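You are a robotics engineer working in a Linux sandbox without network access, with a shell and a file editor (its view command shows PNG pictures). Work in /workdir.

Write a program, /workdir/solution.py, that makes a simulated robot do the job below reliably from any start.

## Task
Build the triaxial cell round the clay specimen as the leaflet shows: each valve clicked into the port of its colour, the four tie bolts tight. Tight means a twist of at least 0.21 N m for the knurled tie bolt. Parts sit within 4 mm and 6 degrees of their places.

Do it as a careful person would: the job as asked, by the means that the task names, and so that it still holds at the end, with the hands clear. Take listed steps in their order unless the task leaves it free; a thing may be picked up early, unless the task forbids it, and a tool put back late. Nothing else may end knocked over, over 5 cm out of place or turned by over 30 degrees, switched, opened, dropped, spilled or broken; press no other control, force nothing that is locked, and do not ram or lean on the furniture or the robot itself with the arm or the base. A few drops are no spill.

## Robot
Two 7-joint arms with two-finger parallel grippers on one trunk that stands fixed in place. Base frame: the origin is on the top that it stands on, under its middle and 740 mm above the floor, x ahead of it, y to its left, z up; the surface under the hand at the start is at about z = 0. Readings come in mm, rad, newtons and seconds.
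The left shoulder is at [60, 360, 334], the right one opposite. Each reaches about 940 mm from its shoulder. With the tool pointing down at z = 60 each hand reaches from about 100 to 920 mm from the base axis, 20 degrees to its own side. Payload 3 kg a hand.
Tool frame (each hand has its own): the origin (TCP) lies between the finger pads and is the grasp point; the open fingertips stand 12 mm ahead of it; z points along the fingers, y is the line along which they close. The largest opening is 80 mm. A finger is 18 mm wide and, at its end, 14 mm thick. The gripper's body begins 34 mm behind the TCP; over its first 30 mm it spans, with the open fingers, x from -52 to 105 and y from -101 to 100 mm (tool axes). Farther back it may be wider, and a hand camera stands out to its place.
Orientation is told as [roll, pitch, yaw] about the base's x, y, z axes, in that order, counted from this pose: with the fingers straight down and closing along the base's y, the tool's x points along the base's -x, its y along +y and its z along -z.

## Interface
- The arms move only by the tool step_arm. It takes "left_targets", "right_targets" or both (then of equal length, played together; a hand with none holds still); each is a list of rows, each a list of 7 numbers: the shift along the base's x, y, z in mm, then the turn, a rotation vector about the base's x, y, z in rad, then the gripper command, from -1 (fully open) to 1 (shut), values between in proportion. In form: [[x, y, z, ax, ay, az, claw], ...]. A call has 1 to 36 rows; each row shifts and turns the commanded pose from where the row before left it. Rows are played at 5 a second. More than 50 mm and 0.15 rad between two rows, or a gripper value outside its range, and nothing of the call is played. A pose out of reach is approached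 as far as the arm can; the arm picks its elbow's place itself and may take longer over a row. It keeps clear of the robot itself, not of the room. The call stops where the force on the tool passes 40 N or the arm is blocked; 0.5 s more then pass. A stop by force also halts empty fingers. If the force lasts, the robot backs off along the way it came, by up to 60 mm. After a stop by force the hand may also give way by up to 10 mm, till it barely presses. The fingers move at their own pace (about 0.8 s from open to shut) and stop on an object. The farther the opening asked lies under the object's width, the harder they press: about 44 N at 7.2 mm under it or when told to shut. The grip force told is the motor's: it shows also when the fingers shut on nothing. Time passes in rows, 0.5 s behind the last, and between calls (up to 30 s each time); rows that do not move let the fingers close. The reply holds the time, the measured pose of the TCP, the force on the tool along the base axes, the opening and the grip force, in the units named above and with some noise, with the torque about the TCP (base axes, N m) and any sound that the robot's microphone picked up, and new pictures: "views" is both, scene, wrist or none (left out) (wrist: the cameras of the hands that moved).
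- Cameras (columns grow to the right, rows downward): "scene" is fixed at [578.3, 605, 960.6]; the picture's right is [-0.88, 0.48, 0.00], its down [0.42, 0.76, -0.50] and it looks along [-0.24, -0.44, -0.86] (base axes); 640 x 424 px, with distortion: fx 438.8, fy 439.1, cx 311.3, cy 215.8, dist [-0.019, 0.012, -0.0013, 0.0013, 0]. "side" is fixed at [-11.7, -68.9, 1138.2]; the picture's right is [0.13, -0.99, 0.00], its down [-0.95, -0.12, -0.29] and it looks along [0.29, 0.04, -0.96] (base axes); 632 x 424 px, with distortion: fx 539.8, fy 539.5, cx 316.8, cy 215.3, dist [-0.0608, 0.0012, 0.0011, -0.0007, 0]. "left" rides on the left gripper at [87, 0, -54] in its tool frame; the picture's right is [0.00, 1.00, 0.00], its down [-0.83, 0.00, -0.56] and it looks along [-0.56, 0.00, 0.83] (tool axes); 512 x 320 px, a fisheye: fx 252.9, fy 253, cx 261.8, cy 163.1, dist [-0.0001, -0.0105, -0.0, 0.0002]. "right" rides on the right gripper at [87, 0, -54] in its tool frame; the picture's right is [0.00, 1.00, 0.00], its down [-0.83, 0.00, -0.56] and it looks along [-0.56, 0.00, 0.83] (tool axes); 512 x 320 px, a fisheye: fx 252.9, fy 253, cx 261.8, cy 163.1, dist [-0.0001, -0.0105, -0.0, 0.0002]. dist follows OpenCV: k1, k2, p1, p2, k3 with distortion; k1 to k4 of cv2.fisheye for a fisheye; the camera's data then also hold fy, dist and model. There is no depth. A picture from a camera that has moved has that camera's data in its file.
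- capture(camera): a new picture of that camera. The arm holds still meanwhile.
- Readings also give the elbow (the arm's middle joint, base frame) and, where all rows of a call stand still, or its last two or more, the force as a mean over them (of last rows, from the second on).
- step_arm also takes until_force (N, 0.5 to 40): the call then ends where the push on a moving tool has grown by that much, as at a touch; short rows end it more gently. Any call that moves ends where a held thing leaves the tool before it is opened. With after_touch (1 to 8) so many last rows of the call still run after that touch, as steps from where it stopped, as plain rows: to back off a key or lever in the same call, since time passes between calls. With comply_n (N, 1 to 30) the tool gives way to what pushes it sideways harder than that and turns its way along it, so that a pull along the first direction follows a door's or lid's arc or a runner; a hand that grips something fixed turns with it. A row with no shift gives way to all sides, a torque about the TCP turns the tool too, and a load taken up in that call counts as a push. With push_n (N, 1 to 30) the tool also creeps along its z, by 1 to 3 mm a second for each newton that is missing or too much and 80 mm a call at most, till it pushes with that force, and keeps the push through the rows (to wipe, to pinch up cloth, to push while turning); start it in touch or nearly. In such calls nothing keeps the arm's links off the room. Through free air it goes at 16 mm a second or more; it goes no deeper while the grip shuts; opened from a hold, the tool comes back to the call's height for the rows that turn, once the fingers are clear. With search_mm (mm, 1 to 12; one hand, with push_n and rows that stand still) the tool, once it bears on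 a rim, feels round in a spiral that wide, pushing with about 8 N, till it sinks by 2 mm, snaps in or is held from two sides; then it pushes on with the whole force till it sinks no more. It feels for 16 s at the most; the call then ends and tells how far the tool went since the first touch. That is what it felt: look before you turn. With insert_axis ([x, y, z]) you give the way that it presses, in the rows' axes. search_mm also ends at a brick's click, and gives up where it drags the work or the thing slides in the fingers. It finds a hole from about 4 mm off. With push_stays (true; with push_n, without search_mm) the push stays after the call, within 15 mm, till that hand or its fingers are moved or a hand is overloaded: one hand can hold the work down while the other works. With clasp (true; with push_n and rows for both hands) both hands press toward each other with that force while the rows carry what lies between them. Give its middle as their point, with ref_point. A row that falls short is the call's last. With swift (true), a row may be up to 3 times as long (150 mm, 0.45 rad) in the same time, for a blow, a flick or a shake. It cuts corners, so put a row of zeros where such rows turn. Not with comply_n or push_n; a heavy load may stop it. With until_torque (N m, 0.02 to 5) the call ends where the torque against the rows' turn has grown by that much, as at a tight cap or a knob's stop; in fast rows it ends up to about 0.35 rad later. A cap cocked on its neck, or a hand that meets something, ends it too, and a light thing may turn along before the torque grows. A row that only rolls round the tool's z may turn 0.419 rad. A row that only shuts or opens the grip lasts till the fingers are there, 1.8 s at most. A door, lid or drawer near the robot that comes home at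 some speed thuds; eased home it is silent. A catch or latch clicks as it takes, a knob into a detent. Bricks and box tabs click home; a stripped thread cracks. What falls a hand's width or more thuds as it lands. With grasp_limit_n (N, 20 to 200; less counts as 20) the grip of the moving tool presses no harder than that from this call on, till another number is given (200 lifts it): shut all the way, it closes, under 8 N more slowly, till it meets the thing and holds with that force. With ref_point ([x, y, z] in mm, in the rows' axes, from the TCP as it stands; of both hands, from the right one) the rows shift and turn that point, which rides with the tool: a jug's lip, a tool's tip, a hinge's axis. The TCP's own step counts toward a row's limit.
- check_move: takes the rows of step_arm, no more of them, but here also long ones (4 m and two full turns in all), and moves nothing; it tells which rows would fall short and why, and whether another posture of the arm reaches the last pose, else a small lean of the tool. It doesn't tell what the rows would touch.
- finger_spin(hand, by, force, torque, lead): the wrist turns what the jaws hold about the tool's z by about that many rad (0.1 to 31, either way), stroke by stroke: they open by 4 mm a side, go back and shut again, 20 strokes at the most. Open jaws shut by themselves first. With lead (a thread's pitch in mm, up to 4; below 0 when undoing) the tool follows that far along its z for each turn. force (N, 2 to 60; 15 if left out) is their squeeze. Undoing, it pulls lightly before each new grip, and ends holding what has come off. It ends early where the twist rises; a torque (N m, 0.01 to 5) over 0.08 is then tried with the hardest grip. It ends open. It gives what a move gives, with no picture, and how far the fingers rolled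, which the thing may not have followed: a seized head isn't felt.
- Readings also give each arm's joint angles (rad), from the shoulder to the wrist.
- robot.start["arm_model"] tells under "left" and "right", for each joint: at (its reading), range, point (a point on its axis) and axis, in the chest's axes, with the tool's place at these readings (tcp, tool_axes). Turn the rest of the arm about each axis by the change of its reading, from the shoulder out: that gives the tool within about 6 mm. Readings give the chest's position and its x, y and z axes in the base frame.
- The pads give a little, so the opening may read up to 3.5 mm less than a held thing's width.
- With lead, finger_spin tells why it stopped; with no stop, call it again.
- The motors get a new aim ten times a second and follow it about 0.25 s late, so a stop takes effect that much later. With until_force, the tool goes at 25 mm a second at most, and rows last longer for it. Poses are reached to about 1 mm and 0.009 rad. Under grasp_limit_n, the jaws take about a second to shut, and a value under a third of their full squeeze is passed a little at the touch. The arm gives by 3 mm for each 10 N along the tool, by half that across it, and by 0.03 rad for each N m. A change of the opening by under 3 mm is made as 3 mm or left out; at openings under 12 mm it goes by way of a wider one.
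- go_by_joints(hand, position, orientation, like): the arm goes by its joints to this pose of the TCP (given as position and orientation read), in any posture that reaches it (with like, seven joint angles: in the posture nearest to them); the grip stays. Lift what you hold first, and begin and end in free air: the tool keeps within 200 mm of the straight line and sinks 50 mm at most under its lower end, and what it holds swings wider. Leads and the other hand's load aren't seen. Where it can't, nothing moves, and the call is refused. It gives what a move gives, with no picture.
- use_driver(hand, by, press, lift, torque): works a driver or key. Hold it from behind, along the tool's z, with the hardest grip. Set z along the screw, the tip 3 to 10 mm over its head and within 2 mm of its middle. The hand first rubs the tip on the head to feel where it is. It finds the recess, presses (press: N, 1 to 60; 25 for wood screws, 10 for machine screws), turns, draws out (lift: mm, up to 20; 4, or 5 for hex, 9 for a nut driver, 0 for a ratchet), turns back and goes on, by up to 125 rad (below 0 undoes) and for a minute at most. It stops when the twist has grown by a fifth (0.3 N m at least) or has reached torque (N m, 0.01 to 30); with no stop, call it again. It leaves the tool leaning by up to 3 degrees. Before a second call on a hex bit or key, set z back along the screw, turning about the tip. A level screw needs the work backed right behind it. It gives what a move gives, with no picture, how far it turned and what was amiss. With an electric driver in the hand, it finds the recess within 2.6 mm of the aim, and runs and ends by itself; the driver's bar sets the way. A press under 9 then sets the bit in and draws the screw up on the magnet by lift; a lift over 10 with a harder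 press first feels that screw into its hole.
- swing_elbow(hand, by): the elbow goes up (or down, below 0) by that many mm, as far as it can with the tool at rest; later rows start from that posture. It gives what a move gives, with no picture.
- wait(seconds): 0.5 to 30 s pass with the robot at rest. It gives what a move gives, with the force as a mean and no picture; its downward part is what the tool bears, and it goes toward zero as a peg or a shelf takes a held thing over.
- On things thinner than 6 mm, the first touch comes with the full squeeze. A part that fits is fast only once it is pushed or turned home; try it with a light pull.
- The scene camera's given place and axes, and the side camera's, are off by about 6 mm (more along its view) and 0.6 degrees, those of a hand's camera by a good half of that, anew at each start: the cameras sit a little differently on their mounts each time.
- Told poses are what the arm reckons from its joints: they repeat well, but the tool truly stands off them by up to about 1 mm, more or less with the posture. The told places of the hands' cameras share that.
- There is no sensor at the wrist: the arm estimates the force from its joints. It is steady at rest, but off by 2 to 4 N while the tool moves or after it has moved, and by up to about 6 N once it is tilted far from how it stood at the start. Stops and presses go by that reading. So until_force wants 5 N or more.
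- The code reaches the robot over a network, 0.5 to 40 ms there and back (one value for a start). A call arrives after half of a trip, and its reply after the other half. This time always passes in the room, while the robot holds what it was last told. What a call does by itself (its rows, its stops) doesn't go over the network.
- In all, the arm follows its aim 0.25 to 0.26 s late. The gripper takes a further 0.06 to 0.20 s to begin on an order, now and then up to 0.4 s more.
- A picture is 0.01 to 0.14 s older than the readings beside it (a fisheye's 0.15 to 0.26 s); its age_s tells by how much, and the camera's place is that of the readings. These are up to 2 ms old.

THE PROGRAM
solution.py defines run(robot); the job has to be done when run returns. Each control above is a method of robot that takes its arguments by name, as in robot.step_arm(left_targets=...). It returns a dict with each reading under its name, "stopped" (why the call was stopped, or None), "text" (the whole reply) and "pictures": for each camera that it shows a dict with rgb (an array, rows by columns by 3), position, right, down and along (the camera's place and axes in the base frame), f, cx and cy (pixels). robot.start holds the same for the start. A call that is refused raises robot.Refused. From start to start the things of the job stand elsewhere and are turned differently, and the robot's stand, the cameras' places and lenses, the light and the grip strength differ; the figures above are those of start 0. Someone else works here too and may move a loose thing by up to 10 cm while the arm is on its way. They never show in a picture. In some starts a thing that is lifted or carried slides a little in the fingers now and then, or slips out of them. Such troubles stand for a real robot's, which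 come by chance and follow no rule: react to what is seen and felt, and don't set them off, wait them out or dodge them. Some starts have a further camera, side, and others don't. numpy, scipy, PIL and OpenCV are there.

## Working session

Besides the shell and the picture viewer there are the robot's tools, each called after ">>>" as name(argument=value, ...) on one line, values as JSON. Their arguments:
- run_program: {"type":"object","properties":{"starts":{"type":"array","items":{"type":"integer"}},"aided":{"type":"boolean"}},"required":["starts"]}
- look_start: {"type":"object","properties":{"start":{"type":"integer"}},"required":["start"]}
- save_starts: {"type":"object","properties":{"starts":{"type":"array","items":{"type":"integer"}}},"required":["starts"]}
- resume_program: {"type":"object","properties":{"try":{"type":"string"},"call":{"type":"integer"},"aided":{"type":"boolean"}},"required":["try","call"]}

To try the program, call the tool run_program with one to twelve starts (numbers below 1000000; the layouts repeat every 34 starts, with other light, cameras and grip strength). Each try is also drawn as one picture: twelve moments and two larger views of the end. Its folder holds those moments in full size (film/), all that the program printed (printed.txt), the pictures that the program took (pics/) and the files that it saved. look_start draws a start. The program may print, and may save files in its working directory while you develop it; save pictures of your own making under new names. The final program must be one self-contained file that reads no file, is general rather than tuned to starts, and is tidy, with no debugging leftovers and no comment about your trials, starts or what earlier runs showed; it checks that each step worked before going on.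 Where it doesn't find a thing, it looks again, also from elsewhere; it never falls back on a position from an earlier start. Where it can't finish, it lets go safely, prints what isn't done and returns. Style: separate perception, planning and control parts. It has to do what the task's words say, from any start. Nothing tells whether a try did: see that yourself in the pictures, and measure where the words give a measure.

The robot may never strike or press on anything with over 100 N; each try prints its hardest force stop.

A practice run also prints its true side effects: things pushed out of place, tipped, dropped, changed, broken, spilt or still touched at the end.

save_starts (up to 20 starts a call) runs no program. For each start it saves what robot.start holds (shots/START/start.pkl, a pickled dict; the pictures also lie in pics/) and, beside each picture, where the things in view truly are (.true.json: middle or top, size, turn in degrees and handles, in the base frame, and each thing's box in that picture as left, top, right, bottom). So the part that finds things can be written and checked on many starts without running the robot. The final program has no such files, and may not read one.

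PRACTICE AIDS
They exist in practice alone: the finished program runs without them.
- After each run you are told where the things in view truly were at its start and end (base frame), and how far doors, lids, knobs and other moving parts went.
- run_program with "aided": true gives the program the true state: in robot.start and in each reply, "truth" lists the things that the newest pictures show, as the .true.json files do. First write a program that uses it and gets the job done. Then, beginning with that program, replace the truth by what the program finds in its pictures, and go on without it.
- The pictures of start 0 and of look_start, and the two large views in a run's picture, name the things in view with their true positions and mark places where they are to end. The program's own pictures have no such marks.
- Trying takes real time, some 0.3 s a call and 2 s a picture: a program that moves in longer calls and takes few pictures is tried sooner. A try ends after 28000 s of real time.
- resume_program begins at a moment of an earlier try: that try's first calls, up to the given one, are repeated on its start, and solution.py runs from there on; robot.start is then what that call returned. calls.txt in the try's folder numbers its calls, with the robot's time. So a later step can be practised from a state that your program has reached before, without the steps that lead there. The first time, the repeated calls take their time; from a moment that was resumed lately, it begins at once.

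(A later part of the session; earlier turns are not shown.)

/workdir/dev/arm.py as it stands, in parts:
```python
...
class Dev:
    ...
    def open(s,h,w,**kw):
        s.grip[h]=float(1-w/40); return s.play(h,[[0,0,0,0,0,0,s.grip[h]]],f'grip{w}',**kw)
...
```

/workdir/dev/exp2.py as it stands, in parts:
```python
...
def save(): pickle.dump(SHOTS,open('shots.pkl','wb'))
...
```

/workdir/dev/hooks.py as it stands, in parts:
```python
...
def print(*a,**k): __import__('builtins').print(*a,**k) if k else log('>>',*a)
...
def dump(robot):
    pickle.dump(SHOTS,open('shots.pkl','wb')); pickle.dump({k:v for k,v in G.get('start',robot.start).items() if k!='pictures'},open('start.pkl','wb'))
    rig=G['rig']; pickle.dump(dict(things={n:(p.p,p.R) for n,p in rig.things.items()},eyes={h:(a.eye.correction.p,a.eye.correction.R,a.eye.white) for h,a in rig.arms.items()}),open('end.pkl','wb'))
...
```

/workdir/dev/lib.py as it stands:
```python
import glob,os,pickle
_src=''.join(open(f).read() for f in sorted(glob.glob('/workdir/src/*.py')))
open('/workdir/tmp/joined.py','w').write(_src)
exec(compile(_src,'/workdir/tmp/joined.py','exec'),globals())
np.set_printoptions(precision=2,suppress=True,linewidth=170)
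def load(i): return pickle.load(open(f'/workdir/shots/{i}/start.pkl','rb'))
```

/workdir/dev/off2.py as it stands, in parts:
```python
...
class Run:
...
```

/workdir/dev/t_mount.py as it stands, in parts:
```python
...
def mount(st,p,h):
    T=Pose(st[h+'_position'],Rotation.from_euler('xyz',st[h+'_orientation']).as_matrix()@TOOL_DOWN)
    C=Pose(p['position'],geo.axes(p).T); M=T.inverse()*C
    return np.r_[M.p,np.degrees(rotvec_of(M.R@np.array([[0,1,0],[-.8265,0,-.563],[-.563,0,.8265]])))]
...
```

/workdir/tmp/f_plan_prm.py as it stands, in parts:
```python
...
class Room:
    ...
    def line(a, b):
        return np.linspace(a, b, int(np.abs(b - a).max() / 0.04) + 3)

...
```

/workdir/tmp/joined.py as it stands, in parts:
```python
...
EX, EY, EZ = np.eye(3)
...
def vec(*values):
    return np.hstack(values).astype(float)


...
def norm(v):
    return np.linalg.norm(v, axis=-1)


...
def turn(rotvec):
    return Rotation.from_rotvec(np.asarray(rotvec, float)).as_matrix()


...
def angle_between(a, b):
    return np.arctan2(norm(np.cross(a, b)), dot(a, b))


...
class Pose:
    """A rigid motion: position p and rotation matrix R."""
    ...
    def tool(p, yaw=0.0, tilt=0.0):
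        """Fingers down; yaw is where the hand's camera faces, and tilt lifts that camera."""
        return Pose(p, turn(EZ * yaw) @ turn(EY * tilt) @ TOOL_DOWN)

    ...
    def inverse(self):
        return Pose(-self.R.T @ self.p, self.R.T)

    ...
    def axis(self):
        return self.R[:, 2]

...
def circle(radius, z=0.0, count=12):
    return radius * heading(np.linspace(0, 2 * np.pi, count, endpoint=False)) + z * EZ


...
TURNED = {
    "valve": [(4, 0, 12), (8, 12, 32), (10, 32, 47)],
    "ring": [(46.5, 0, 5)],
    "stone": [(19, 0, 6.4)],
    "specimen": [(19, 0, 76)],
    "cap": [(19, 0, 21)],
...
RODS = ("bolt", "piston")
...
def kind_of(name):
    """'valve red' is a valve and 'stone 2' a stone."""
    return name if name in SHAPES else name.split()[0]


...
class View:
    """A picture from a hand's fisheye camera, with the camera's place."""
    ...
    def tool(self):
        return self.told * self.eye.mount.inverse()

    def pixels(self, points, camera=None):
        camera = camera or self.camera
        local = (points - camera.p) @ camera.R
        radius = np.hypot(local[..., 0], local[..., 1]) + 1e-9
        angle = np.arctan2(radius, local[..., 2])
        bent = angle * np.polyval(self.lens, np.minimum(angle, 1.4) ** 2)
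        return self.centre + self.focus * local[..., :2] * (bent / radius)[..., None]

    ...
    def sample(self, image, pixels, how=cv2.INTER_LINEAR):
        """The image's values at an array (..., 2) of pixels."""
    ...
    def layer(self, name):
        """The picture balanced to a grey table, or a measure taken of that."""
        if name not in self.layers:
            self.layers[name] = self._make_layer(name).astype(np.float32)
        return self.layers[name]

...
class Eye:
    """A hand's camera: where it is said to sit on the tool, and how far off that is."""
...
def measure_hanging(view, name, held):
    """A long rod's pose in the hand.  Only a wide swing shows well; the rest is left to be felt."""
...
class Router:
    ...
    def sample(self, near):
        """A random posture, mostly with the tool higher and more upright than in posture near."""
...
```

```bash
cd /workdir && cat src/d1_view.py dev/hooks.py tmp/x3.py; ls runs | grep -E '^06[0-3]'
```

```text
# ============================================================================
# Perception: pictures
# ============================================================================

FAR_OFF = 1e4


def told_camera(picture):
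    axes = np.array([picture["right"], picture["down"], picture["along"]], float).T
    return Pose(picture["position"], Rotation.from_matrix(axes).as_matrix())


def ramp(value, start, end):
    return np.clip((value - start) / (end - start), 0, 1)


# Ranges of hue, saturation and brightness, with the table taken as plain grey of brightness 1.
PAINTS = {
    "red": ((-10, 13), (0.35, 2), (0.2, 9)),
    "brown": ((17, 27), (0.42, 2), (0.15, 9)),
    "wood": ((29, 37), (0.28, 0.62), (0.3, 9)),
    "yellow": ((41, 56), (0.35, 2), (0.25, 9)),
    "green": ((110, 155), (0.28, 2), (0.2, 9)),
    "blue": ((208, 232), (0.4, 2), (0.2, 9)),
    "cream": ((35, 68), (0.09, 0.24), (0.9, 9)),
    "paper": ((30, 90), (0.08, 0.3), (0.45, 9)),
    "dark": ((-400, 400), (-1, 0.3), (-1, 0.62)),
    "grey": ((-400, 400), (-1, 0.12), (0.65, 9)),
    "steel": ((-400, 400), (-1, 0.2), (-1, 9)),
}


def gripper_blocks(opening):
    """The parts of a gripper that its own camera sees, as x, y, z ranges in the tool frame."""
    blocks = [((-54, 23), vec(y, y + 26), (-60, -32)) for y in range(-104, 104, 26)]
    for side in (1, -1):
        inner = opening / 2
        blocks.append(((-10, 11), side * vec(inner - 1.5, inner + 16), (-14, 14.5)))
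        blocks.append(((-12, 12.5), side * vec(inner + 2, inner + 22), (-22, -4)))
        blocks.append(((-13, 13.5), side * vec(inner + 4, inner + 30), (-34, -14)))
    return blocks


class View:
    """A picture from a hand's fisheye camera, with the camera's place."""

    def __init__(self, picture, eye, opening, robot_spheres):
        self.eye, self.told = eye, told_camera(picture)
        self.focus, self.centre = vec(picture["f"], picture["fy"]), vec(picture["cx"], picture["cy"])
        self.lens = vec(np.array(picture["dist"])[::-1], 1)
        self.rgb = picture["rgb"]
        self.layers = {}
        self.depth = self._free_depth(opening, robot_spheres)
        self.clear = self.depth == FAR_OFF

    @property
    def camera(self):
        return self.told * self.eye.correction

    @property
    def tool(self):
        return self.told * self.eye.mount.inverse()

    def pixels(self, points, camera=None):
        camera = camera or self.camera
        local = (points - camera.p) @ camera.R
        radius = np.hypot(local[..., 0], local[..., 1]) + 1e-9
        angle = np.arctan2(radius, local[..., 2])
        bent = angle * np.polyval(self.lens, np.minimum(angle, 1.4) ** 2)
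        return self.centre + self.focus * local[..., :2] * (bent / radius)[..., None]

    def _free_depth(self, opening, robot_spheres):
        """How far each pixel sees before it meets the robot; the lens's black corners see nothing."""
        depth, camera = np.full(self.rgb.shape[:2], FAR_OFF, np.float32), self.camera
        outlines = []
        for *centre, radius in robot_spheres:
            towards = centre - camera.p
            if angle_between(towards, camera.axis) < 1.5:
                outlines.append((norm(towards), centre + circle(1.1 * radius)[:, :2] @ np.array(across(unit(towards)))))
        for block in np.sort(gripper_blocks(opening)) + vec(-1, 1) * (0 if self.eye.calibrated else 5):
            outlines.append((0.0, self.tool(list(itertools.product(*block)))))
        for distance, outline in sorted(outlines, key=lambda o: -o[0]):
            cv2.fillConvexPoly(depth, cv2.convexHull(self.pixels(outline).round().astype(np.int32)), float(distance))
        rows, columns = np.indices(depth.shape)
        depth[np.hypot(columns - self.centre[0], rows - self.centre[1]) > 1.03 * self.focus[0]] = 0
        depth[[0, 1, -2, -1]] = depth[:, [0, 1, -2, -1]] = 0
        return depth

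    def rays(self, pixels):
        """Unit vectors from the camera through the pixels."""
        flat = (pixels - self.centre) / self.focus
        angles = np.linspace(0, 1.4, 100)
        angle = np.interp(norm(flat), angles * np.polyval(self.lens, angles ** 2), angles)[..., None]
        return np.concatenate([unit(flat) * np.sin(angle), np.cos(angle)], -1) @ self.camera.R.T

    def behind(self, solids):
        """The same view, knowing that these solids hide a part of it."""
        rows, columns = self.clear.shape
        rays = self.rays(np.dstack(np.meshgrid(np.arange(0.5, columns, 2), np.arange(0.5, rows, 2))))
        depth, eye = np.full(rays.shape[:2], FAR_OFF, np.float32), self.camera.p
        for solid in solids:
            size, towards = norm(solid.half + solid.rounding * vec(1, 0, 0)) + 3, solid.pose.p - eye
            near = rays @ towards > np.sqrt(max(towards @ towards - size ** 2, 0)) - size * (norm(towards) < size)
            depth[near] = np.minimum(depth[near], solid.first_hit(eye, rays[near], 1.5))
        view = copy.copy(self)
        view.depth = np.minimum(self.depth, cv2.resize(depth, (columns, rows), interpolation=cv2.INTER_NEAREST))
        return view

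    def sample(self, image, pixels, how=cv2.INTER_LINEAR):
        """The image's values at an array (..., 2) of pixels."""
        flat = pixels.reshape(-1, 2).astype(np.float32)
        width = 1024
        padded = np.zeros((-(-len(flat) // width) * width or width, 2), np.float32)
        padded[:len(flat)] = flat
        values = cv2.remap(image, padded.reshape(-1, width, 2), None, how)
        return values.reshape(len(padded), -1)[:len(flat)].reshape(pixels.shape[:-1] + image.shape[2:])

    def sees(self, points, pixels=None):
        pixels = self.pixels(points) if pixels is None else pixels
        return self.sample(self.depth, pixels, cv2.INTER_NEAREST) > np.maximum(norm(points - self.camera.p) - 5, 0)

    def mm_per_pixel(self, point):
        return norm(point - self.camera.p) / self.focus[0]

    def table_colour(self):
        """The colour that most of the picture has."""
        return np.median(self.rgb[self.clear], axis=0)

    def layer(self, name):
        """The picture balanced to a grey table, or a measure taken of that."""
        if name not in self.layers:
            self.layers[name] = self._make_layer(name).astype(np.float32)
        return self.layers[name]

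    def _make_layer(self, name):
        if name == "balanced":
            image = self.rgb / self.eye.white
            grey = self.clear & (np.ptp(image, axis=-1) < 0.12 * image.max(-1))
            return image / np.percentile(image[grey] if grey.any() else image, 60)
        if name == "contrast":
            red, green, blue = np.moveaxis(np.sqrt(self.layer("balanced") + 0.05), -1, 0)
            opponents = [(red + green + blue) / 1.5, 1.5 * (red - green), red + green - 2 * blue]
            return cv2.GaussianBlur(np.dstack(opponents), None, 0.7)
        if name == "grain":
            dx, dy = (cv2.Sobel(self.layer("contrast"), -1, *order, scale=1 / 8) for order in ((1, 0), (0, 1)))
            moments = [dot(dx, dx) - dot(dy, dy), 2 * dot(dx, dy), dot(dx, dx) + dot(dy, dy)]
            tensor = cv2.GaussianBlur(np.dstack(moments), None, 0.8)
            return tensor[..., :2] / (tensor[..., 2:] + 0.025 ** 2)
        if name == "edgy":
            return norm(self.layer("grain"))
        if name == "hsv":
            return cv2.cvtColor(cv2.GaussianBlur(self.layer("balanced"), None, 0.7), cv2.COLOR_RGB2HSV)
        hue, saturation, value = np.moveaxis(self.layer("hsv"), -1, 0)
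        measures = ((hue + 60) % 360 - 60, saturation, value)
        match = 1.0
        for measure, (low, high), soft in zip(measures, PAINTS[name], (4, 0.07, 0.15)):
            match = match * ramp(measure, low - soft, low) * ramp(measure, high + soft, high)
        return match


class Eye:
    """A hand's camera: where it is said to sit on the tool, and how far off that is."""

    def __init__(self):
        self.mounts = []
        self.correction, self.calibrated = Pose(), False
        self.white = np.ones(3)

    def note(self, tool, picture):
        self.mounts.append(tool.inverse() * told_camera(picture))
        turns = Rotation.from_matrix([m.R for m in self.mounts])
        self.mount = Pose(np.mean([m.p for m in self.mounts], 0), turns.mean().as_matrix())


# ---- development hooks (not part of the final file) ----
import pickle,time,re,traceback,sys
np.set_printoptions(precision=2,suppress=True,linewidth=170)
LOG=open('log.txt','w'); SHOTS=[]; G={}
def log(*a):
    print(f"[{G['rig'].reply.get('clock',0):6.1f}]" if 'rig' in G else '',*a,file=LOG,flush=True)
def print(*a,**k): __import__('builtins').print(*a,**k) if k else log('>>',*a)
_look=Rig.look
def _look2(s,arm):
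    cap=s.robot.capture; box={}
    class P:
        def __getattr__(_,k): return getattr(real,k)
        def capture(_,**k): box['r']=cap(**k); return box['r']
    real=s.robot; s.robot=P()
    try: v=_look(s,arm)
    finally: s.robot=real
    r=box['r']; v.truth=r.get('truth'); v.index=len(SHOTS)
    SHOTS.append(dict(cam=arm.hand,tag=sys._getframe(1).f_code.co_name,pic=r['pictures'][arm.hand],truth=r.get('truth'),state={k:x for k,x in s.reply.items() if k not in('pictures','text','arm_model','truth')},
       things={n:(p.p,p.R) for n,p in s.things.items()},loads={h:(a.load,a.held.p,a.held.R) for h,a in s.arms.items() if a.load},corr=(arm.eye.correction.p,arm.eye.correction.R),white=arm.eye.white,calibrated=arm.eye.calibrated))
    return v
Rig.look=_look2
_rinit=Rig.__init__
def _rinit2(s,robot): _rinit(s,robot); G['rig']=s
Rig.__init__=_rinit2
def dump(robot):
    pickle.dump(SHOTS,open('shots.pkl','wb')); pickle.dump({k:v for k,v in G.get('start',robot.start).items() if k!='pictures'},open('start.pkl','wb'))
    rig=G['rig']; pickle.dump(dict(things={n:(p.p,p.R) for n,p in rig.things.items()},eyes={h:(a.eye.correction.p,a.eye.correction.R,a.eye.white) for h,a in rig.arms.items()}),open('end.pkl','wb'))
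_run=run
def run(robot):
    t=time.time()
    try: _run(robot)
    except (Exception,Budget): log(traceback.format_exc())
    try:
        T={}
        for cam in('scene','side','left','right'):
            try: r=robot.capture(camera=cam)
            except Exception: continue
            for x in r.get('truth') or []: T[x['name'],tuple(x['centre'])]=x
        pickle.dump(list(T.values()),open('truth_end.pkl','wb'))
    finally: log('real',round(time.time()-t),'cpu',round(time.process_time())); dump(robot)
NAMES={'cell base':'base','porous stone':'stone','clay specimen':'specimen','specimen top cap':'cap','seal ring':'ring','clear chamber':'chamber','top plate':'plate','loading piston':'piston','piston anvil':'anvil','knurled tie bolt':'bolt',**{f'{c} valve':f'valve {c}' for c in COLOURS}}
def terr(n,pose,T):
    if not T: return ''
    k=n if n in NAMES.values() else kind_of(n)
    mid=vec(0,-24,22) if n=='base' else vec(0,0,23) if n=='plate' else vec(0,0,TURNED[kind_of(n)][-1][2]/2) if kind_of(n) in TURNED else vec(0,0,0)
    c=[(pose(mid)-t['centre'],t) for t in T if NAMES.get(t['name'])==k]
    if not c: return 'no truth'
    e,t=min(c,key=lambda x:norm(x[0]))
    return f"err {e.round(1)} tilt {np.degrees(angle_between(pose.axis,EZ)):.1f}/{t['tilt']}"+(f" yaw {np.degrees(wrap(pose.yaw-np.radians(t['yaw']),np.pi/2)):.1f}" if n in('base','plate') else '')
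def extra(l):
    s=' | '.join(x for x in l['text'].split('\n') if x.strip() and not x.startswith(('head pan','left_','right_','chest','clock','left joints','right joints')))
    return re.sub(r'stops so far: [^|]*','',s).replace('stopped in row','@').replace("the force on the tool changed by as much as was asked; the commanded pose now lies on the row's line, as far along as the tool got",'touch')[:300]
def state(a):
    l=a.rig.reply; h=a.hand
    return f"{h[0].upper()} p={l[h+'_position']} F={l[h+'_wrist_force']} Tz={l[h+'_ft_torque'][2]} w={l[h+'_width']} g={l[h+'_gripper_force']}"
_call=Arm.call
def _call2(s,control,**k):
    try: r=_call(s,control,**k)
    except Trouble as t: log('   refused',t); raise
    e=extra(r).strip(' |')
    if e or any(x in k for x in('until_force','until_torque','push_n','grasp_limit_n')): log('   ',control,{a:b for a,b in k.items() if not a.endswith('targets') and a not in('like','position','orientation','hand')},state(s),e)
    return r
Arm.call=_call2
def traced(cls,name,after=None):
    f=getattr(cls,name)
    def g(s,*a,**k):
        if not after: log('==',name,*[x for x in a if isinstance(x,(str,int,float))])
        r=f(s,*a,**k)
        if after: log('  ',name,after(s,r,*a,**k))
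        return r
    g.title=name; setattr(cls,name,g)
_measure=measure
def measure(views,name,guess,*a,**k):
    r=_measure(views,name,guess,*a,**k); who=sys._getframe(1).f_code.co_name
    if who not in('find','calibrate','measure_held','measure_hanging','measure_around'): log('   measure',who,name,f'#{views[0].index} q{r.quality:.2f} n{r.seen} moved',(r.pose.p-guess.p).round(1),terr(name,r.pose,views[0].truth))
    return r
_ma=measure_around
def measure_around(views,name,guess):
    r=_ma(views,name,guess)
    if len(views)<12: log('   around',name,f'#{views[0].index} q{r.quality:.2f} n{r.seen} moved',(r.pose.p-guess.p).round(1),terr(name,r.pose,views[0].truth))
    return r
_mh=measure_held
def measure_held(view,name,held):
    r=_mh(view,name,held); log('   held',name,f'#{view.index} q{r.quality:.2f} n{r.seen} moved',held.twist_to(r.pose)*vec(1,1,1,57,57,57),terr(name,view.tool*r.pose,view.truth),'before',terr(name,view.tool*held,view.truth)); return r
_find=find
def find(views,name,*a,**k):
    r=_find(views,name,*a,**k)
    if len(views)<12 or r is None: log('   find',name,r and r.p,r and terr(name,r,views[0].truth))
    return r
traced(Workshop,'calibrate',lambda s,f,arm:f"{arm.hand} q{f.quality:.2f} {f.pose.p} {np.degrees(f.pose.yaw):.2f} {arm.eye.correction.p} {np.degrees(rotvec_of(arm.eye.correction.R))}")
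# snapshots for resuming
SNAPS=[]
def freeze(x):
    if isinstance(x,Pose): return ('Pose',x.p,x.R)
    if isinstance(x,Arm): return x.hand
    if isinstance(x,(Grip,WayOut)): return (type(x).__name__,*map(freeze,x))
    if isinstance(x,dict): return {k:freeze(v) for k,v in x.items()}
    if isinstance(x,list): return [freeze(v) for v in x]
    return x
def thaw(x):
    if isinstance(x,tuple) and x and isinstance(x[0],str): return globals()[x[0]](*map(thaw,x[1:]))
    if isinstance(x,dict): return {k:thaw(v) for k,v in x.items()}
    if isinstance(x,list): return [thaw(v) for v in x]
    return x
def snapshot(j,title):
    SNAPS.append(freeze(dict(clock=j.rig.reply.get('clock',0),title=title,things=j.things,job={k:v for k,v in vars(j).items() if k not in('rig','things','arms')},
      arms={a.hand:dict(arm={k:v for k,v in vars(a).items() if k not in('rig','robot','chain','eye','hand')},eye=dict(vars(a.eye),mounts=a.eye.mounts[-3:])) for a in j.arms})))
    pickle.dump(SNAPS,open('snaps.pkl','wb'))
def restore(j,s):
    s=thaw(s); j.things.update(s['things']); vars(j).update(s['job']); j.able=j.arms
    for a in j.arms: vars(a).update(s['arms'][a.hand]['arm']); vars(a.eye).update(s['arms'][a.hand]['eye'])
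_persist=Builder.persist
def _persist2(j,step,*a,**k):
    snapshot(j,' '.join([getattr(step,'title',step.__name__),*map(str,a)]))
    try: return _persist(j,step,*a,**k)
    except Trouble: raise
    except Exception: log(traceback.format_exc()); raise
Builder.persist=_persist2
class Resumed:
    def __init__(s,robot,d):
        s._r=robot; s.start={**pickle.load(open(d+'/start.pkl','rb')),**robot.start,'pictures':{}}
    def __getattr__(s,k): return getattr(s._r,k)
def resume(pattern,clock,first,prepare=None):
    global _run
    import glob
    d=sorted(glob.glob('/workdir/runs/'+pattern))[-1]
    def go(robot):
        j=Builder(Resumed(robot,d)); G['start']=j.rig.robot.start
        if prepare: prepare(j,d)
        else: restore(j,[s for s in pickle.load(open(d+'/snaps.pkl','rb')) if abs(s['clock']-clock)<0.06][-1])
        if callable(first): return first(j)
        steps=j.steps(); steps=steps[[t for t,_ in steps].index(first):]
        for t,s in steps: s()
        log('all done'); j.stand_back()
    _run=go
class Budget(BaseException): pass
LIMIT=dict(clock=2900,real=5400); T0=time.time()
_call3=Arm.call
def _call4(s,control,**k):
    if s.rig.reply.get('clock',0)>LIMIT['clock'] or time.time()-T0>LIMIT['real']: raise Budget('out of budget')
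    return _call3(s,control,**k)
Arm.call=_call4
# watch the stack and the base
W={}
_call5=Arm.call
def _call6(s,control,**k):
    r=_call5(s,control,**k); T=r.get('truth') or []
    b=[t for t in T if t['name']=='cell base']; c=[t for t in T if t['name']=='specimen top cap' and 138<t['centre'][2]<148]
    if b and c:
        b,c=b[0],c[0]; y=np.radians(b['yaw']); ax=np.array(b['centre'][:2])+24*np.array([-np.sin(y),np.cos(y)])
        now=dict(cap=np.array(c['centre'][:2])-ax,yaw=c['yaw']-b['yaw'],base=ax,byaw=b['yaw'],tilt=(b['tilt'],c['tilt']),t=r['clock'])
        if not W or norm(now['cap']-W['cap'])>1.45 or abs((now['yaw']-W['yaw']+180)%360-180)>2.5 or norm(ax-W['base'])>1.45 or abs(now['byaw']-W['byaw'])>1.5 or now['tilt']!=W['tilt']:
            rows=k.get(s.hand+'_targets'); log('!! stack',{a:np.round(x,1).tolist() for a,x in now.items() if a!='t'},'last seen',W.get('seen'),control,rows and np.sum(rows,0)[:6].round(2),'by',' < '.join(f.name for f in traceback.extract_stack()[::-1][1:9] if f.name not in('g','play','shift')),state(s)); W.update(now)
        W['seen']=r['clock']
    return r
Arm.call=_call6
traced(Workshop,'calibrate',lambda s,f,arm:f"{arm.hand} q{f.quality:.2f} {f.pose.p} {np.degrees(f.pose.yaw):.2f} {arm.eye.correction.p} {np.degrees(rotvec_of(arm.eye.correction.R))}")
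traced(Workshop,'reach_for',lambda s,r,n,f,a: f"{n} {f.__name__} {r[1].hand} cost {r[1].cost:.1f} own {r[1].option.cost:.1f} park {r[1].parked[0]} able {[a.hand for a in s.able]}")
traced(Workshop,'laying_plan',lambda s,p,a: f"{p.hand} cost {p.cost:.1f} at {p.option.way[0].p}")
for n in('fit_valve','set_aside','stack','hand_over','insert_bolt','run_down','draw_tight','fit_piston','fit_anvil','seek','recover','shove'): traced(Builder,n)
traced(Builder,'draw_tight',lambda s,r,*a,**k:f'angle {r:.2f} z {s.things[a[0]].p[2]:.1f} '+str([(t['centre'],t['yaw']) for t in s.rig.reply.get('truth') or [] if t['name'].startswith('knur')]))
traced(Builder,'lower',lambda s,r,arm,tool,*a,**k:f'short {r:.1f} end off {(arm.pose(arm.held.p)-tool(arm.held.p)).round(1)} end {arm.pose(arm.held.p).round(1)}')
traced(Builder,'dab',lambda s,r,*a,**k:f'in at {r}')
traced(Arm,'starts_thread',lambda s,r,*a:f'{r} {state(s)}')
traced(Arm,'wind',lambda a,r,*x:f'{r[0]:.2f} {r[1]} '+str([(t['centre'][2],t['yaw']) for t in a.rig.reply.get('truth') or [] if t['name'].startswith('knur')]))
traced(Builder,'press',lambda s,r,arm,tool,*a:f'{r} {state(arm)} short {arm.pose.p[2]-tool.p[2]:.1f}')
traced(Builder,'inspect',lambda s,r,n,view,*a:f'{n} ok')
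traced(Builder,'gauge',lambda s,r,arm,*a:f'{r:.1f} held {arm.held.p}')
traced(Builder,'rake_out'); traced(Builder,'put_away')
traced(Builder,'raking_cost',lambda s,r,n,rod,a:f'{rod} {a.hand} {r:.1f}')
traced(Builder,'shove',lambda s,r,n,*a:f'{n} now {s.things[n].p}')
def _rk(robot):
    j=Builder(robot); j.persist(j.get_bearings)
    c={n:min(j.cost_of(n,j.things[n],w,j.arms,LAST_RODS if n=='anvil' else ()) for w in(grasps,pinches)) for n in(*VALVES,'anvil') if n in j.things}
    log(c); n=max(c,key=c.get); first=[1]; real=Builder.is_cornered
    def forced(s,name):
        r=real(s,name); log('cornered',name,r)
        return r or bool(first and first.pop())
    Builder.is_cornered=forced
    if n=='anvil':
        def step():
            for a in j.arms:
                if a.load and a.load!=n: j.put_away(a)
            j.rake_out(n); j.able=j.arms; j.set_aside(j.take(n))
        j.persist(step,attempts=3)
    else: j.persist(j.fit_valve,n,attempts=4)
    j.stand_back(); log('>> done')
_run=_rk
LIMIT['clock']=800
060_start35
060_start36
060_start41
060_start42
060_start48
060_start62
060_start65
060_start66
060_start67
060_start72
060_start73
060_start74
061_start106
061_start107
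061_start43
061_start49
061_start50
061_start51
061_start52
061_start69
061_start70
061_start78
062_start106
062_start34
062_start38
062_start44
062_start46
062_start78
063_start106
063_start34
063_start38
063_start46
063_start78
```

```bash
cd /workdir && cat > dev/t_hang0.py <<'E'
from off2 import *
import sys,pickle
out=[]
for d in sorted(glob.glob('/workdir/runs/0[56]*')):
    try: r=Run(d.split('/')[-1])
    except Exception: continue
    if int(d.split('/')[-1][:3])<56: continue
    n0=len(out)
    for i,s in enumerate(r.S):
        if s['cam'] in s['loads'] and s['truth']:
            n,p,R=s['loads'][s['cam']]; held=Pose(p,R)
            if kind_of(n) in RODS and held.axis[2]<-0.9:
                h=s['cam']; y=r.eyes[h]
                out.append(dict(run=d.split('/')[-1],i=i,tag=s['tag'],name=n,held=(p,R),pic=s['pic'],truth=s['truth'],width=s['state'][h+'_width'],corr=(y.correction.p,y.correction.R),mount=(y.mount.p,y.mount.R),white=y.white))
    print(d,len(out)-n0,flush=True)
pickle.dump(out,open('/workdir/tmp/hang.pkl','wb'))
E
cd dev && cat off.py | head -20; timeout 560 python3 t_hang0.py | tail -70; ls -la ../tmp/hang.pkl
```

```text
from lib import *
import glob
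from sheet import sheet
def arm_spheres(chains,state,own):
    out=[]
    for h,c in chains.items():
        q=np.array(state[h+'_joint angles']); car=c.hand if h!=own else np.zeros((0,4))
        s=np.c_[c.spheres(q,car),vec(c.links[:,3],car[:,3])]
        if h==own: s=s[c.link_of<4]
        out.append(s);
    return np.vstack(out)
def views_of(d,start=None,sel=None):
    S=pickle.load(open(d+'/shots.pkl','rb')); st=pickle.load(open(d+'/start.pkl','rb')) if start is None else load(start)
    chains={h:Chain(st,h) for h in('left','right')}; eyes={h:Eye() for h in chains}; V=[]; T={}
    S=[s for s in S if s['cam'] in chains]
    for s in S:
        h=s['cam']; z=s['state']; eyes[h].note(Pose(z[h+'_position'],Rotation.from_euler('xyz',z[h+'_orientation']).as_matrix()@TOOL_DOWN),s['pic'])
    for s in S:
        h=s['cam']; z=s['state']; v=View(s['pic'],eyes[h],z[h+'_width'],arm_spheres(chains,z,h)).behind(MAST+robot_solids(chains['left'])+robot_solids(chains['right'])); v.tag=s['tag']; v.truth=s.get('truth'); v.hand=h; V.append(v)
        for t in s.get('truth') or []: T[(t['name'],tuple(t['centre']))]=t
/workdir/runs/056_start24 0
/workdir/runs/057_start1 0
/workdir/runs/057_start11 10
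/workdir/runs/057_start13 10
/workdir/runs/057_start2 0
/workdir/runs/057_start3 10
/workdir/runs/057_start5 8
/workdir/runs/057_start6 0
/workdir/runs/057_start8 0
/workdir/runs/058_start24 0
/workdir/runs/059_start28 1
/workdir/runs/059_start31 7
/workdir/runs/059_start32 3
/workdir/runs/059_start33 0
/workdir/runs/060_start35 2
/workdir/runs/060_start41 10
/workdir/runs/060_start42 10
/workdir/runs/060_start48 10
/workdir/runs/060_start62 20
/workdir/runs/060_start65 0
/workdir/runs/060_start66 10
/workdir/runs/060_start67 10
/workdir/runs/060_start73 13
/workdir/runs/060_start74 10
/workdir/runs/061_start106 0
/workdir/runs/061_start107 0
/workdir/runs/061_start43 10
/workdir/runs/061_start49 10
/workdir/runs/061_start50 10
/workdir/runs/061_start51 24
/workdir/runs/061_start52 10
/workdir/runs/061_start69 18
/workdir/runs/061_start70 24
/workdir/runs/061_start78 10
/workdir/runs/062_start106 0
/workdir/runs/062_start34 0
/workdir/runs/062_start38 0
/workdir/runs/062_start44 0
/workdir/runs/062_start46 0
/workdir/runs/062_start78 0
/workdir/runs/063_start106 7
/workdir/runs/063_start34 6
/workdir/runs/063_start38 5
/workdir/runs/063_start46 12
/workdir/runs/063_start78 11
-rw-r--r-- 1 agent agent 148885070 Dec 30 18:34 ../tmp/hang.pkl
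```

```bash
cd /workdir/dev && cat > hang.py <<'E'
from off import *
import pickle
H=pickle.load(open('/workdir/tmp/hang.pkl','rb'))
def hview(x):
    y=Eye(); y.correction=Pose(*x['corr']); y.mount=Pose(*x['mount']); y.white=x['white']; y.calibrated=True
    return View(x['pic'],y,x['width'],np.zeros((0,4)))
def htruth(x,v):
    k=kind_of(x['name']); held=Pose(*x['held']); mid=vec(0,0,TURNED[k][-1][2]/2)
    c=[t for t in x['truth'] if t['name']==('loading piston' if k=='piston' else 'knurled tie bolt')]
    if not c: return None
    t=min(c,key=lambda t:norm((v.tool*held)(mid)-t['centre']))
    return v.tool.inverse()(np.array(t['centre'],float))-held(mid),t['tilt']
E
cat > t_hang1.py <<'E'
from hang import *
from PIL import Image,ImageDraw
ims=[]
print(len(H))
for k in list(range(0,len(H),6))[:48]:
    x=H[k]; v=hview(x); held=Pose(*x['held']); px=v.pixels((v.tool*held)(vec(0,0,0)))
    c,r=int(px[0]),int(px[1])
    im=Image.fromarray(v.rgb[r-24:r+24,c-16:c+16]).resize((160,240),Image.BICUBIC); d=ImageDraw.Draw(im)
    rad=TURNED[kind_of(x['name'])][0][0]
    for q in v.pixels((v.tool*held)(circle(rad,0,16))): u=(q-[c-16,r-24]+0.5)*5; d.point(tuple(u),fill=(255,0,0))
    d.text((2,2),f"{k} {x['name']}",fill=(255,255,0)); ims.append(im)
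W=Image.new('RGB',(160*10,240*5))
for i,im in enumerate(ims): W.paste(im,(160*(i%10),240*(i//10)))
W.save('/workdir/tmp/hang.png')
E
python3 t_hang1.py
```

```text
301
```

View /workdir/tmp/hang.png

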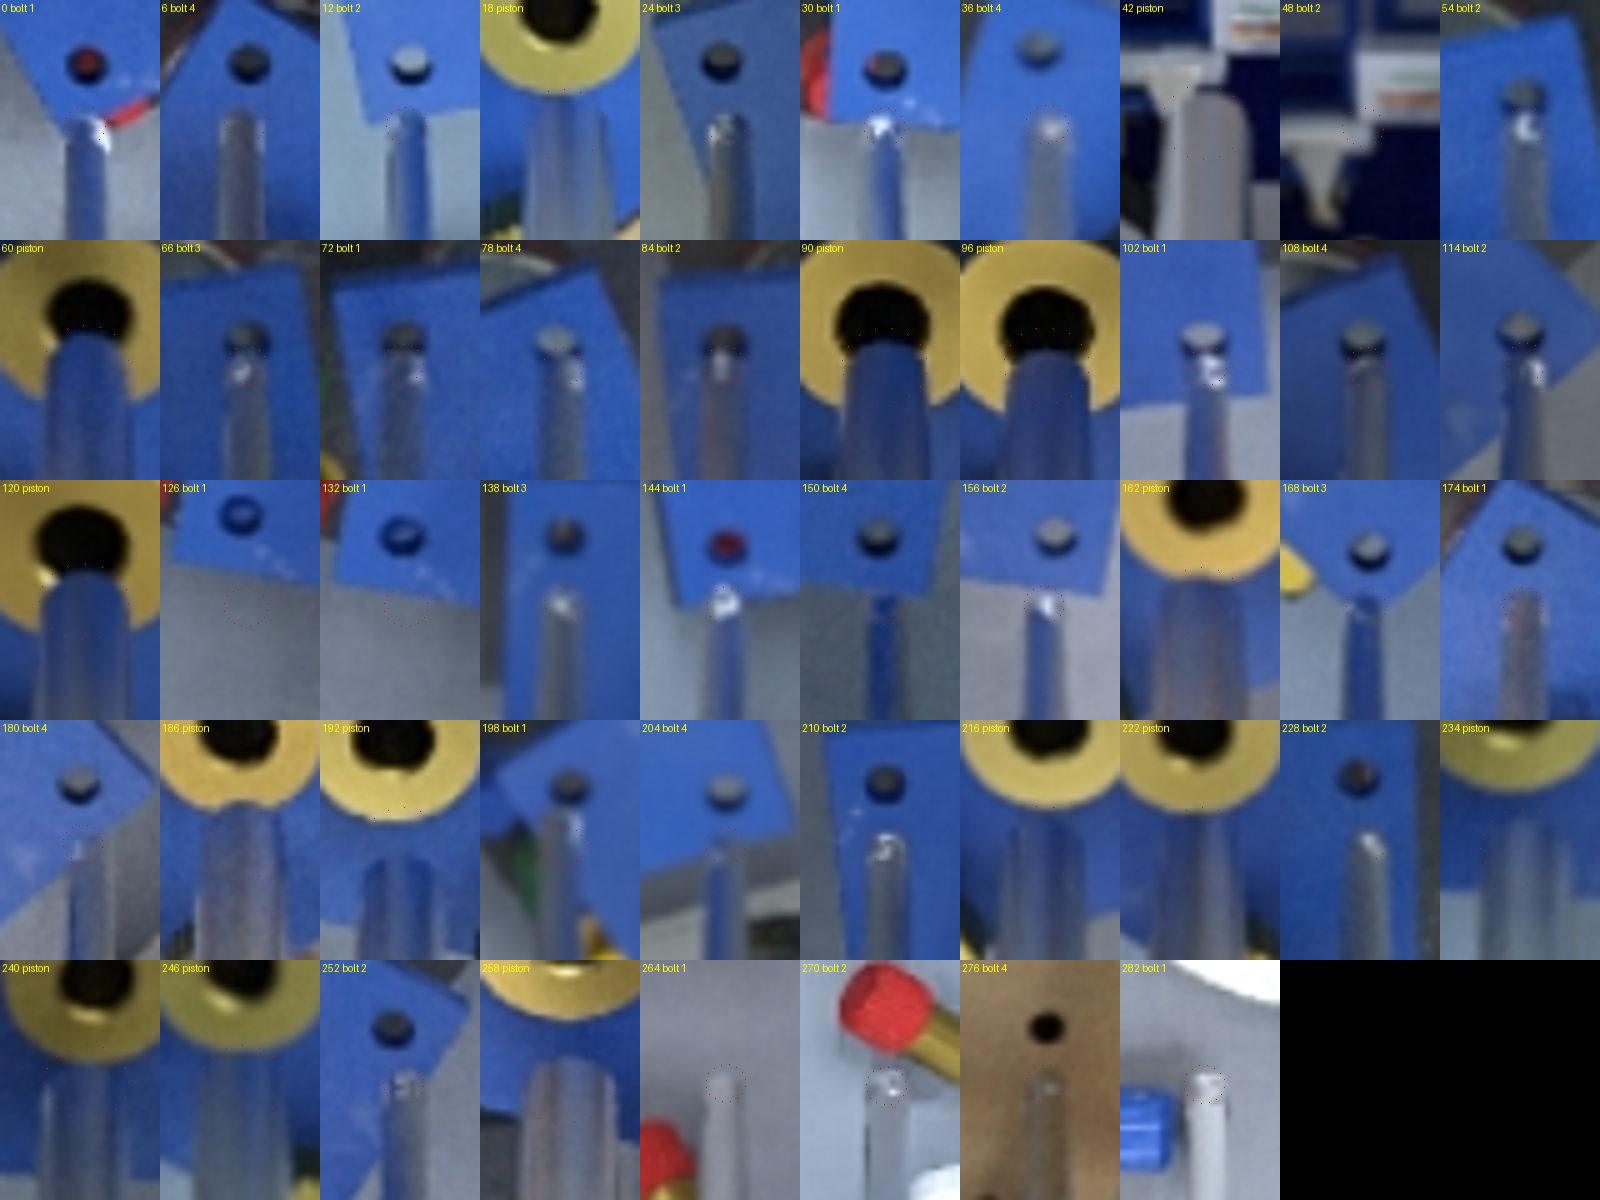

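```bash
cd /workdir/dev && cat > t_hang2.py <<'E'
from hang import *
from PIL import Image,ImageDraw
import pickle
out=[]
for k,x in enumerate(H):
    v=hview(x); held=Pose(*x['held']); n=x['name']
    fit=measure_hanging(v,n,held); held=fit.pose
    tr=htruth(dict(x,held=(held.p,held.R)),v)
    L=norm(held.p); r=TURNED[kind_of(n)][0][0]
    s=np.arange(-45,45.1,0.5)
    tips=np.array([turn(EY*a/L)@held.p for a in s])
    P=v.pixels(v.tool(tips[:,None]+np.linspace(-2.5,2.5,41)[:,None]*r*EY))
    out.append(dict(k=k,n=n,q=fit.quality,tr=tr,strip=v.sample(v.layer('contrast'),P),rgb=v.sample(v.rgb,P),tag=x['tag'],run=x['run'],i=x['i'],px=norm(P[91,20]-P[90,20])*2))
    if fit.quality<0.5 or tr is None or abs(tr[0][0])>1.6: print(k,x['run'],x['i'],x['tag'],n,f'q{fit.quality:.2f}',tr and (tr[0].round(1),tr[1]),np.degrees(angle_between((v.tool*held).axis,EZ)).round(1))
pickle.dump(out,open('/workdir/tmp/strips.pkl','wb'))
E
python3 t_hang2.py
```

```text
0 057_start11 97 aim bolt 1 q0.77 (array([-252.1,  225.6,  212.3]), 0) 0.2
1 057_start11 98 aim bolt 1 q0.79 (array([-253.5,  222.9,  187.8]), 0) 0.3
2 057_start11 100 aim bolt 2 q0.93 (array([-127.7,  397. ,  215.2]), 0) 0.1
3 057_start11 101 aim bolt 2 q0.92 (array([-132.1,  393.5,  184.7]), 0) 0.7
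14 057_start13 90 aim bolt 3 q0.83 (array([ -7.5,  87.6, 201.7]), 0) 0.3
15 057_start13 91 aim bolt 3 q0.81 (array([ -6.1,  86.7, 174.5]), 0) 0.6
22 057_start3 87 aim bolt 2 q0.88 (array([-88.8, -85.9, 202.9]), 0) 0.3
23 057_start3 88 aim bolt 2 q0.89 (array([-88.5, -86. , 174.8]), 0) 0.3
24 057_start3 97 aim bolt 3 q0.83 (array([ 24.4,  82.8, 201.2]), 0) 0.2
25 057_start3 98 aim bolt 3 q0.88 (array([ 24.1,  85.5, 174.2]), 0) 0.5
30 057_start5 90 aim bolt 1 q0.83 (array([ 41.6, 430.8, 213.1]), 0) 0.3
31 057_start5 91 aim bolt 1 q0.87 (array([ 42.9, 430.3, 186.2]), 0) 0.3
34 057_start5 96 aim bolt 3 q0.59 (array([ -7.2,  91.9, 201.3]), 0) 0.4
35 057_start5 97 aim bolt 3 q0.59 (array([ -4.1,  87. , 175.5]), 0) 0.3
38 059_start28 39 _stress bolt 2 q0.62 (array([ 32.5,  83. , 360.6]), 0) 63.9
39 059_start31 46 _stress bolt 2 q0.69 (array([ 2.8,  0.1, 11. ]), 64) 63.9
40 059_start31 57 _stress bolt 2 q0.68 (array([ 1.6,  0.5, -0.9]), 60) 59.9
41 059_start31 69 _stress bolt 2 q0.76 (array([ 1.8,  0.2, -0.5]), 63) 64.0
44 059_start31 227 _stress bolt 3 q0.60 (array([ 82.,  32., 325.]), 0) 70.1
45 059_start31 238 _stress bolt 3 q0.71 (array([ 16.4,  29.4, 334.7]), 0) 59.8
46 059_start32 39 _stress bolt 2 q0.26 (array([-25.8,   1.1,  -1.2]), 76) 64.9
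49 060_start35 91 aim bolt 1 q0.79 (array([  7.5, 305.7, 213.4]), 0) 0.2
50 060_start35 92 aim bolt 1 q0.84 (array([  6. , 306.5, 186. ]), 0) 0.3
51 060_start41 101 aim bolt 1 q0.69 (array([-327.3,  324.3,  216.8]), 0) 0.3
52 060_start41 102 aim bolt 1 q0.70 (array([-328.2,  323.3,  189.8]), 0) 0.2
53 060_start41 104 aim bolt 2 q0.88 (array([-180.7,  390.6,  213.5]), 0) 0.3
54 060_start41 105 aim bolt 2 q0.87 (array([-178.3,  390.2,  187. ]), 0) 0.2
65 060_start42 89 aim bolt 3 q0.92 (array([-14. , -85.3, 201.9]), 0) 0.2
66 060_start42 90 aim bolt 3 q0.92 (array([-14.9, -85.3, 174.6]), 0) 0.1
67 060_start42 92 aim bolt 4 q0.88 (array([-81.2,  34.9, 201.2]), 0) 0.1
68 060_start42 93 aim bolt 4 q0.93 (array([-82.2,  36. , 173.9]), 0) 0.4
71 060_start48 94 aim bolt 1 q0.81 (array([-467.6,   18.1,  212.4]), 0) 0.2
72 060_start48 95 aim bolt 1 q0.86 (array([-467.6,   19. ,  184.8]), 0) 0.3
75 060_start48 100 aim bolt 3 q0.69 (array([ 69.7,  54.3, 200.9]), 0) 0.2
76 060_start48 101 aim bolt 3 q0.81 (array([ 71. ,  54.6, 174.2]), 0) 0.1
81 060_start62 85 aim bolt 1 q0.72 (array([201.3, 384.5, 213.4]), 0) 0.1
82 060_start62 86 aim bolt 1 q0.75 (array([202.4, 386.8, 184.3]), 0) 0.7
87 060_start62 94 aim bolt 4 q0.83 (array([ 86.4,  -2.8, 202. ]), 0) 0.5
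88 060_start62 95 aim bolt 4 q0.80 (array([ 87.3,  -6. , 174.4]), 0) 0.5
91 060_start62 111 aim piston q0.82 (array([-2.9,  0.1, -0.2]), 2) 0.1
92 060_start62 112 aim piston q0.81 (array([-2.3,  0.6,  0. ]), 1) 0.1
93 060_start62 113 aim piston q0.84 (array([-2.1,  0.9, -1. ]), 1) 0.1
96 060_start62 116 aim piston q0.84 (array([-2.5,  0.1,  0.2]), 1) 0.3
97 060_start62 117 aim piston q0.87 (array([-1.7,  0.6, -0.3]), 1) 0.3
98 060_start62 118 aim piston q0.85 (array([-1.9, -0. , -0.8]), 1) 0.2
99 060_start62 119 aim piston q0.82 (array([-2.3, -0.1, -0.1]), 2) 0.1
100 060_start62 120 aim piston q0.85 (array([-2.1,  0.4, -0.8]), 1) 0.4
101 060_start66 93 aim bolt 1 q0.88 (array([ 55.1, 333.1, 212.8]), 0) 0.2
102 060_start66 94 aim bolt 1 q0.90 (array([ 51.1, 332.7, 185.6]), 0) 0.2
105 060_start66 106 aim bolt 3 q0.79 (array([ 33.8,  80.6, 200.2]), 0) 0.3
106 060_start66 107 aim bolt 3 q0.81 (array([ 34. ,  81.2, 173.3]), 0) 0.0
115 060_start67 91 aim bolt 3 q0.69 (array([ 76.1,  43.3, 201.3]), 0) 0.1
116 060_start67 92 aim bolt 3 q0.73 (array([ 77.1,  43.2, 174.5]), 0) 0.2
117 060_start67 94 aim bolt 4 q0.90 (array([-74.7,  41.4, 202.4]), 0) 0.2
118 060_start67 95 aim bolt 4 q0.90 (array([-74. ,  42.4, 174.8]), 0) 0.3
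123 060_start73 114 aim bolt 1 q0.32 (array([-6.8, -4. , -0.7]), 6) 0.2
124 060_start73 115 aim bolt 1 q0.33 (array([-7. , -4.5, -0.3]), 6) 0.3
125 060_start73 116 aim bolt 1 q0.35 (array([-6.8, -4.1, -0.6]), 6) 0.3
126 060_start73 117 aim bolt 1 q0.69 (array([2.6, 0.5, 0.4]), 17) 18.8
127 060_start73 118 aim bolt 1 q0.73 (array([1.9, 0.1, 0.1]), 17) 18.3
128 060_start73 119 aim bolt 1 q0.77 (array([1.9, 0.9, 0.1]), 17) 17.7
129 060_start73 120 aim bolt 1 q0.73 (array([ 2.2, -0. ,  0.6]), 17) 18.2
130 060_start73 121 aim bolt 1 q0.77 (array([3.2, 0.2, 0.5]), 17) 19.0
131 060_start73 122 aim bolt 1 q0.73 (array([ 2.2,  0.3, -0.3]), 17) 18.2
132 060_start73 123 aim bolt 1 q0.74 (array([1.7, 0.1, 0.2]), 16) 17.4
133 060_start73 124 aim bolt 1 q0.78 (array([ 2.3,  0.8, -0.3]), 17) 18.1
134 060_start74 88 aim bolt 1 q0.85 (array([108.2, 346.7, 212.8]), 0) 0.3
135 060_start74 89 aim bolt 1 q0.89 (array([108.7, 345.1, 185.8]), 0) 0.3
138 060_start74 94 aim bolt 3 q0.85 (array([-86. ,  -3.3, 200.8]), 0) 0.3
139 060_start74 95 aim bolt 3 q0.82 (array([-86.5,  -2.8, 174. ]), 0) 0.2
144 061_start43 89 aim bolt 1 q0.63 (array([163.6, 398.4, 214.3]), 0) 0.1
145 061_start43 90 aim bolt 1 q0.55 (array([160.8, 401. , 184.1]), 0) 0.6
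150 061_start43 98 aim bolt 4 q0.67 (array([ 12.7, -88.2, 201.4]), 0) 0.1
151 061_start43 99 aim bolt 4 q0.70 (array([ 11.6, -86.8, 175. ]), 0) 0.2
154 061_start49 95 aim bolt 1 q0.93 (array([ -9.3, 391.4, 213.1]), 0) 0.1
155 061_start49 96 aim bolt 1 q0.93 (array([ -9.5, 391.5, 182.6]), 0) 0.5
156 061_start49 98 aim bolt 2 q0.95 (array([ 40.6, 320.3, 212.3]), 0) 0.1
157 061_start49 99 aim bolt 2 q0.94 (array([ 38.5, 319.5, 182.7]), 0) 0.7
164 061_start50 89 aim bolt 1 q0.64 (array([ 89.4, 357.7, 214.4]), 0) 0.0
165 061_start50 90 aim bolt 1 q0.67 (array([ 92.5, 356.4, 185.6]), 0) 0.7
166 061_start50 92 aim bolt 2 q0.90 (array([ -2.6, 441.6, 215.1]), 0) 0.1
176 061_start51 101 aim bolt 2 q0.80 (array([ -31.4, -120.5,  201.2]), 0) 0.1
177 061_start51 102 aim bolt 2 q0.91 (array([ -32.5, -120.4,  173.6]), 0) 0.6
192 061_start51 159 aim piston q0.66 (array([-3.6,  0.6, -0.3]), 3) 0.1
193 061_start51 160 aim piston q0.61 (array([-3.7, -0.3, -0. ]), 3) 0.5
198 061_start52 85 aim bolt 1 q0.71 (array([ 2.3,  0.4, -0.7]), 2) 0.3
199 061_start52 86 aim bolt 1 q0.74 (array([ 2.2,  0.5, -0.1]), 2) 0.2
202 061_start52 91 aim bolt 3 q0.89 (array([ -4.6, -88.1, 201.4]), 0) 0.0
203 061_start52 92 aim bolt 3 q0.87 (array([ -3.3, -87.5, 174.6]), 0) 0.0
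204 061_start52 94 aim bolt 4 q0.67 (array([ 81.9, -26.5, 201.3]), 0) 0.1
205 061_start52 95 aim bolt 4 q0.73 (array([-26.5, -83.3, 174.2]), 0) 0.2
210 061_start69 93 aim bolt 2 q0.92 (array([-79.3,  95. , 201.5]), 0) 0.2
211 061_start69 94 aim bolt 2 q0.91 (array([-79.3,  94.9, 173.6]), 0) 0.1
214 061_start69 99 aim bolt 4 q0.92 (array([  9.7,  87. , 201.6]), 0) 0.3
215 061_start69 100 aim bolt 4 q0.94 (array([  8.7,  87.5, 174.7]), 0) 0.3
222 061_start69 130 aim piston q0.87 (array([ 2.2,  0.2, -0.2]), 0) 0.3
223 061_start69 131 aim piston q0.86 (array([ 2. ,  0.6, -0. ]), 0) 0.2
225 061_start69 133 aim piston q0.84 (array([ 1.6,  0.5, -0.9]), 0) 0.4
226 061_start70 83 aim bolt 1 q0.81 (array([-297.8,  372.4,  214.7]), 0) 0.3
227 061_start70 84 aim bolt 1 q0.89 (array([-299.9,  372.8,  184.1]), 0) 0.2
228 061_start70 86 aim bolt 2 q0.87 (array([ 16.7, 383.1, 215. ]), 0) 0.5
229 061_start70 87 aim bolt 2 q0.87 (array([ 12.7, 385.9, 187. ]), 0) 0.4
250 061_start78 85 aim bolt 1 q0.84 (array([  4.5, 328.4, 214.7]), 0) 0.3
251 061_start78 86 aim bolt 1 q0.81 (array([  3.6, 328.9, 183.1]), 0) 1.0
252 061_start78 88 aim bolt 2 q0.90 (array([ 127.9, -408.6,  213.2]), 0) 0.1
253 061_start78 89 aim bolt 2 q0.90 (array([ 131.4, -406.1,  182.2]), 0) 0.5
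260 063_start106 29 rake_out bolt 1 q0.74 (array([ 87.4, -46.5,  75.2]), 0) 0.1
261 063_start106 30 reach_for bolt 1 q0.79 (array([-4.6, 64.1, 47.9]), 0) 39.8
262 063_start106 31 reach_for bolt 1 q0.78 (array([-4.6, 64.1, 47.9]), 0) 39.8
263 063_start106 32 shove bolt 1 q0.77 (array([ -5.4, 142.4,  47.7]), 0) 40.3
264 063_start106 33 rake_out bolt 1 q0.77 (array([ -5.4, 142.4,  47.7]), 0) 40.3
265 063_start106 34 aim bolt 1 q0.78 (array([84.4, 54.3, 84.7]), 0) 0.2
266 063_start106 35 aim bolt 1 q0.79 (array([85. , 52.6, 58.1]), 0) 0.2
```

```bash
cd /workdir/dev && cat > t_hang3.py <<'E'
import pickle,numpy as np,sys
from PIL import Image,ImageDraw
S=pickle.load(open('/workdir/tmp/strips.pkl','rb'))
ks=[int(a) for a in sys.argv[1:]]
ims=[]
for k in ks:
    x=S[k]; im=Image.fromarray(x['rgb'][::-1 if 0 else 1]).resize((62,362),Image.BILINEAR); d=ImageDraw.Draw(im)
    d.line((0,181,8,181),fill=(255,0,0)); d.text((1,1),f"{k}{x['n'][0]}",fill=(255,255,0)); ims.append(im)
C=24
W=Image.new('RGB',(64*C,364*((len(ims)+C-1)//C)))
for i,im in enumerate(ims): W.paste(im,(64*(i%C),364*(i//C)))
W.save('/workdir/tmp/hang.png')
E
python3 t_hang3.py 0 1 12 13 34 35 91 92 93 96 97 98 99 100 123 124 125 126 144 145 150 151 168 169 180 181 186 187 192 193 198 199 204 205 216 217 222 223 225 234 235 240 246 247 260 261 263 264 265 266 267 268 269 270 271 272 273 274 275 276 277 278 279 280 281 282 283 284 285 286 287 288
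```

```text
(no output)
```

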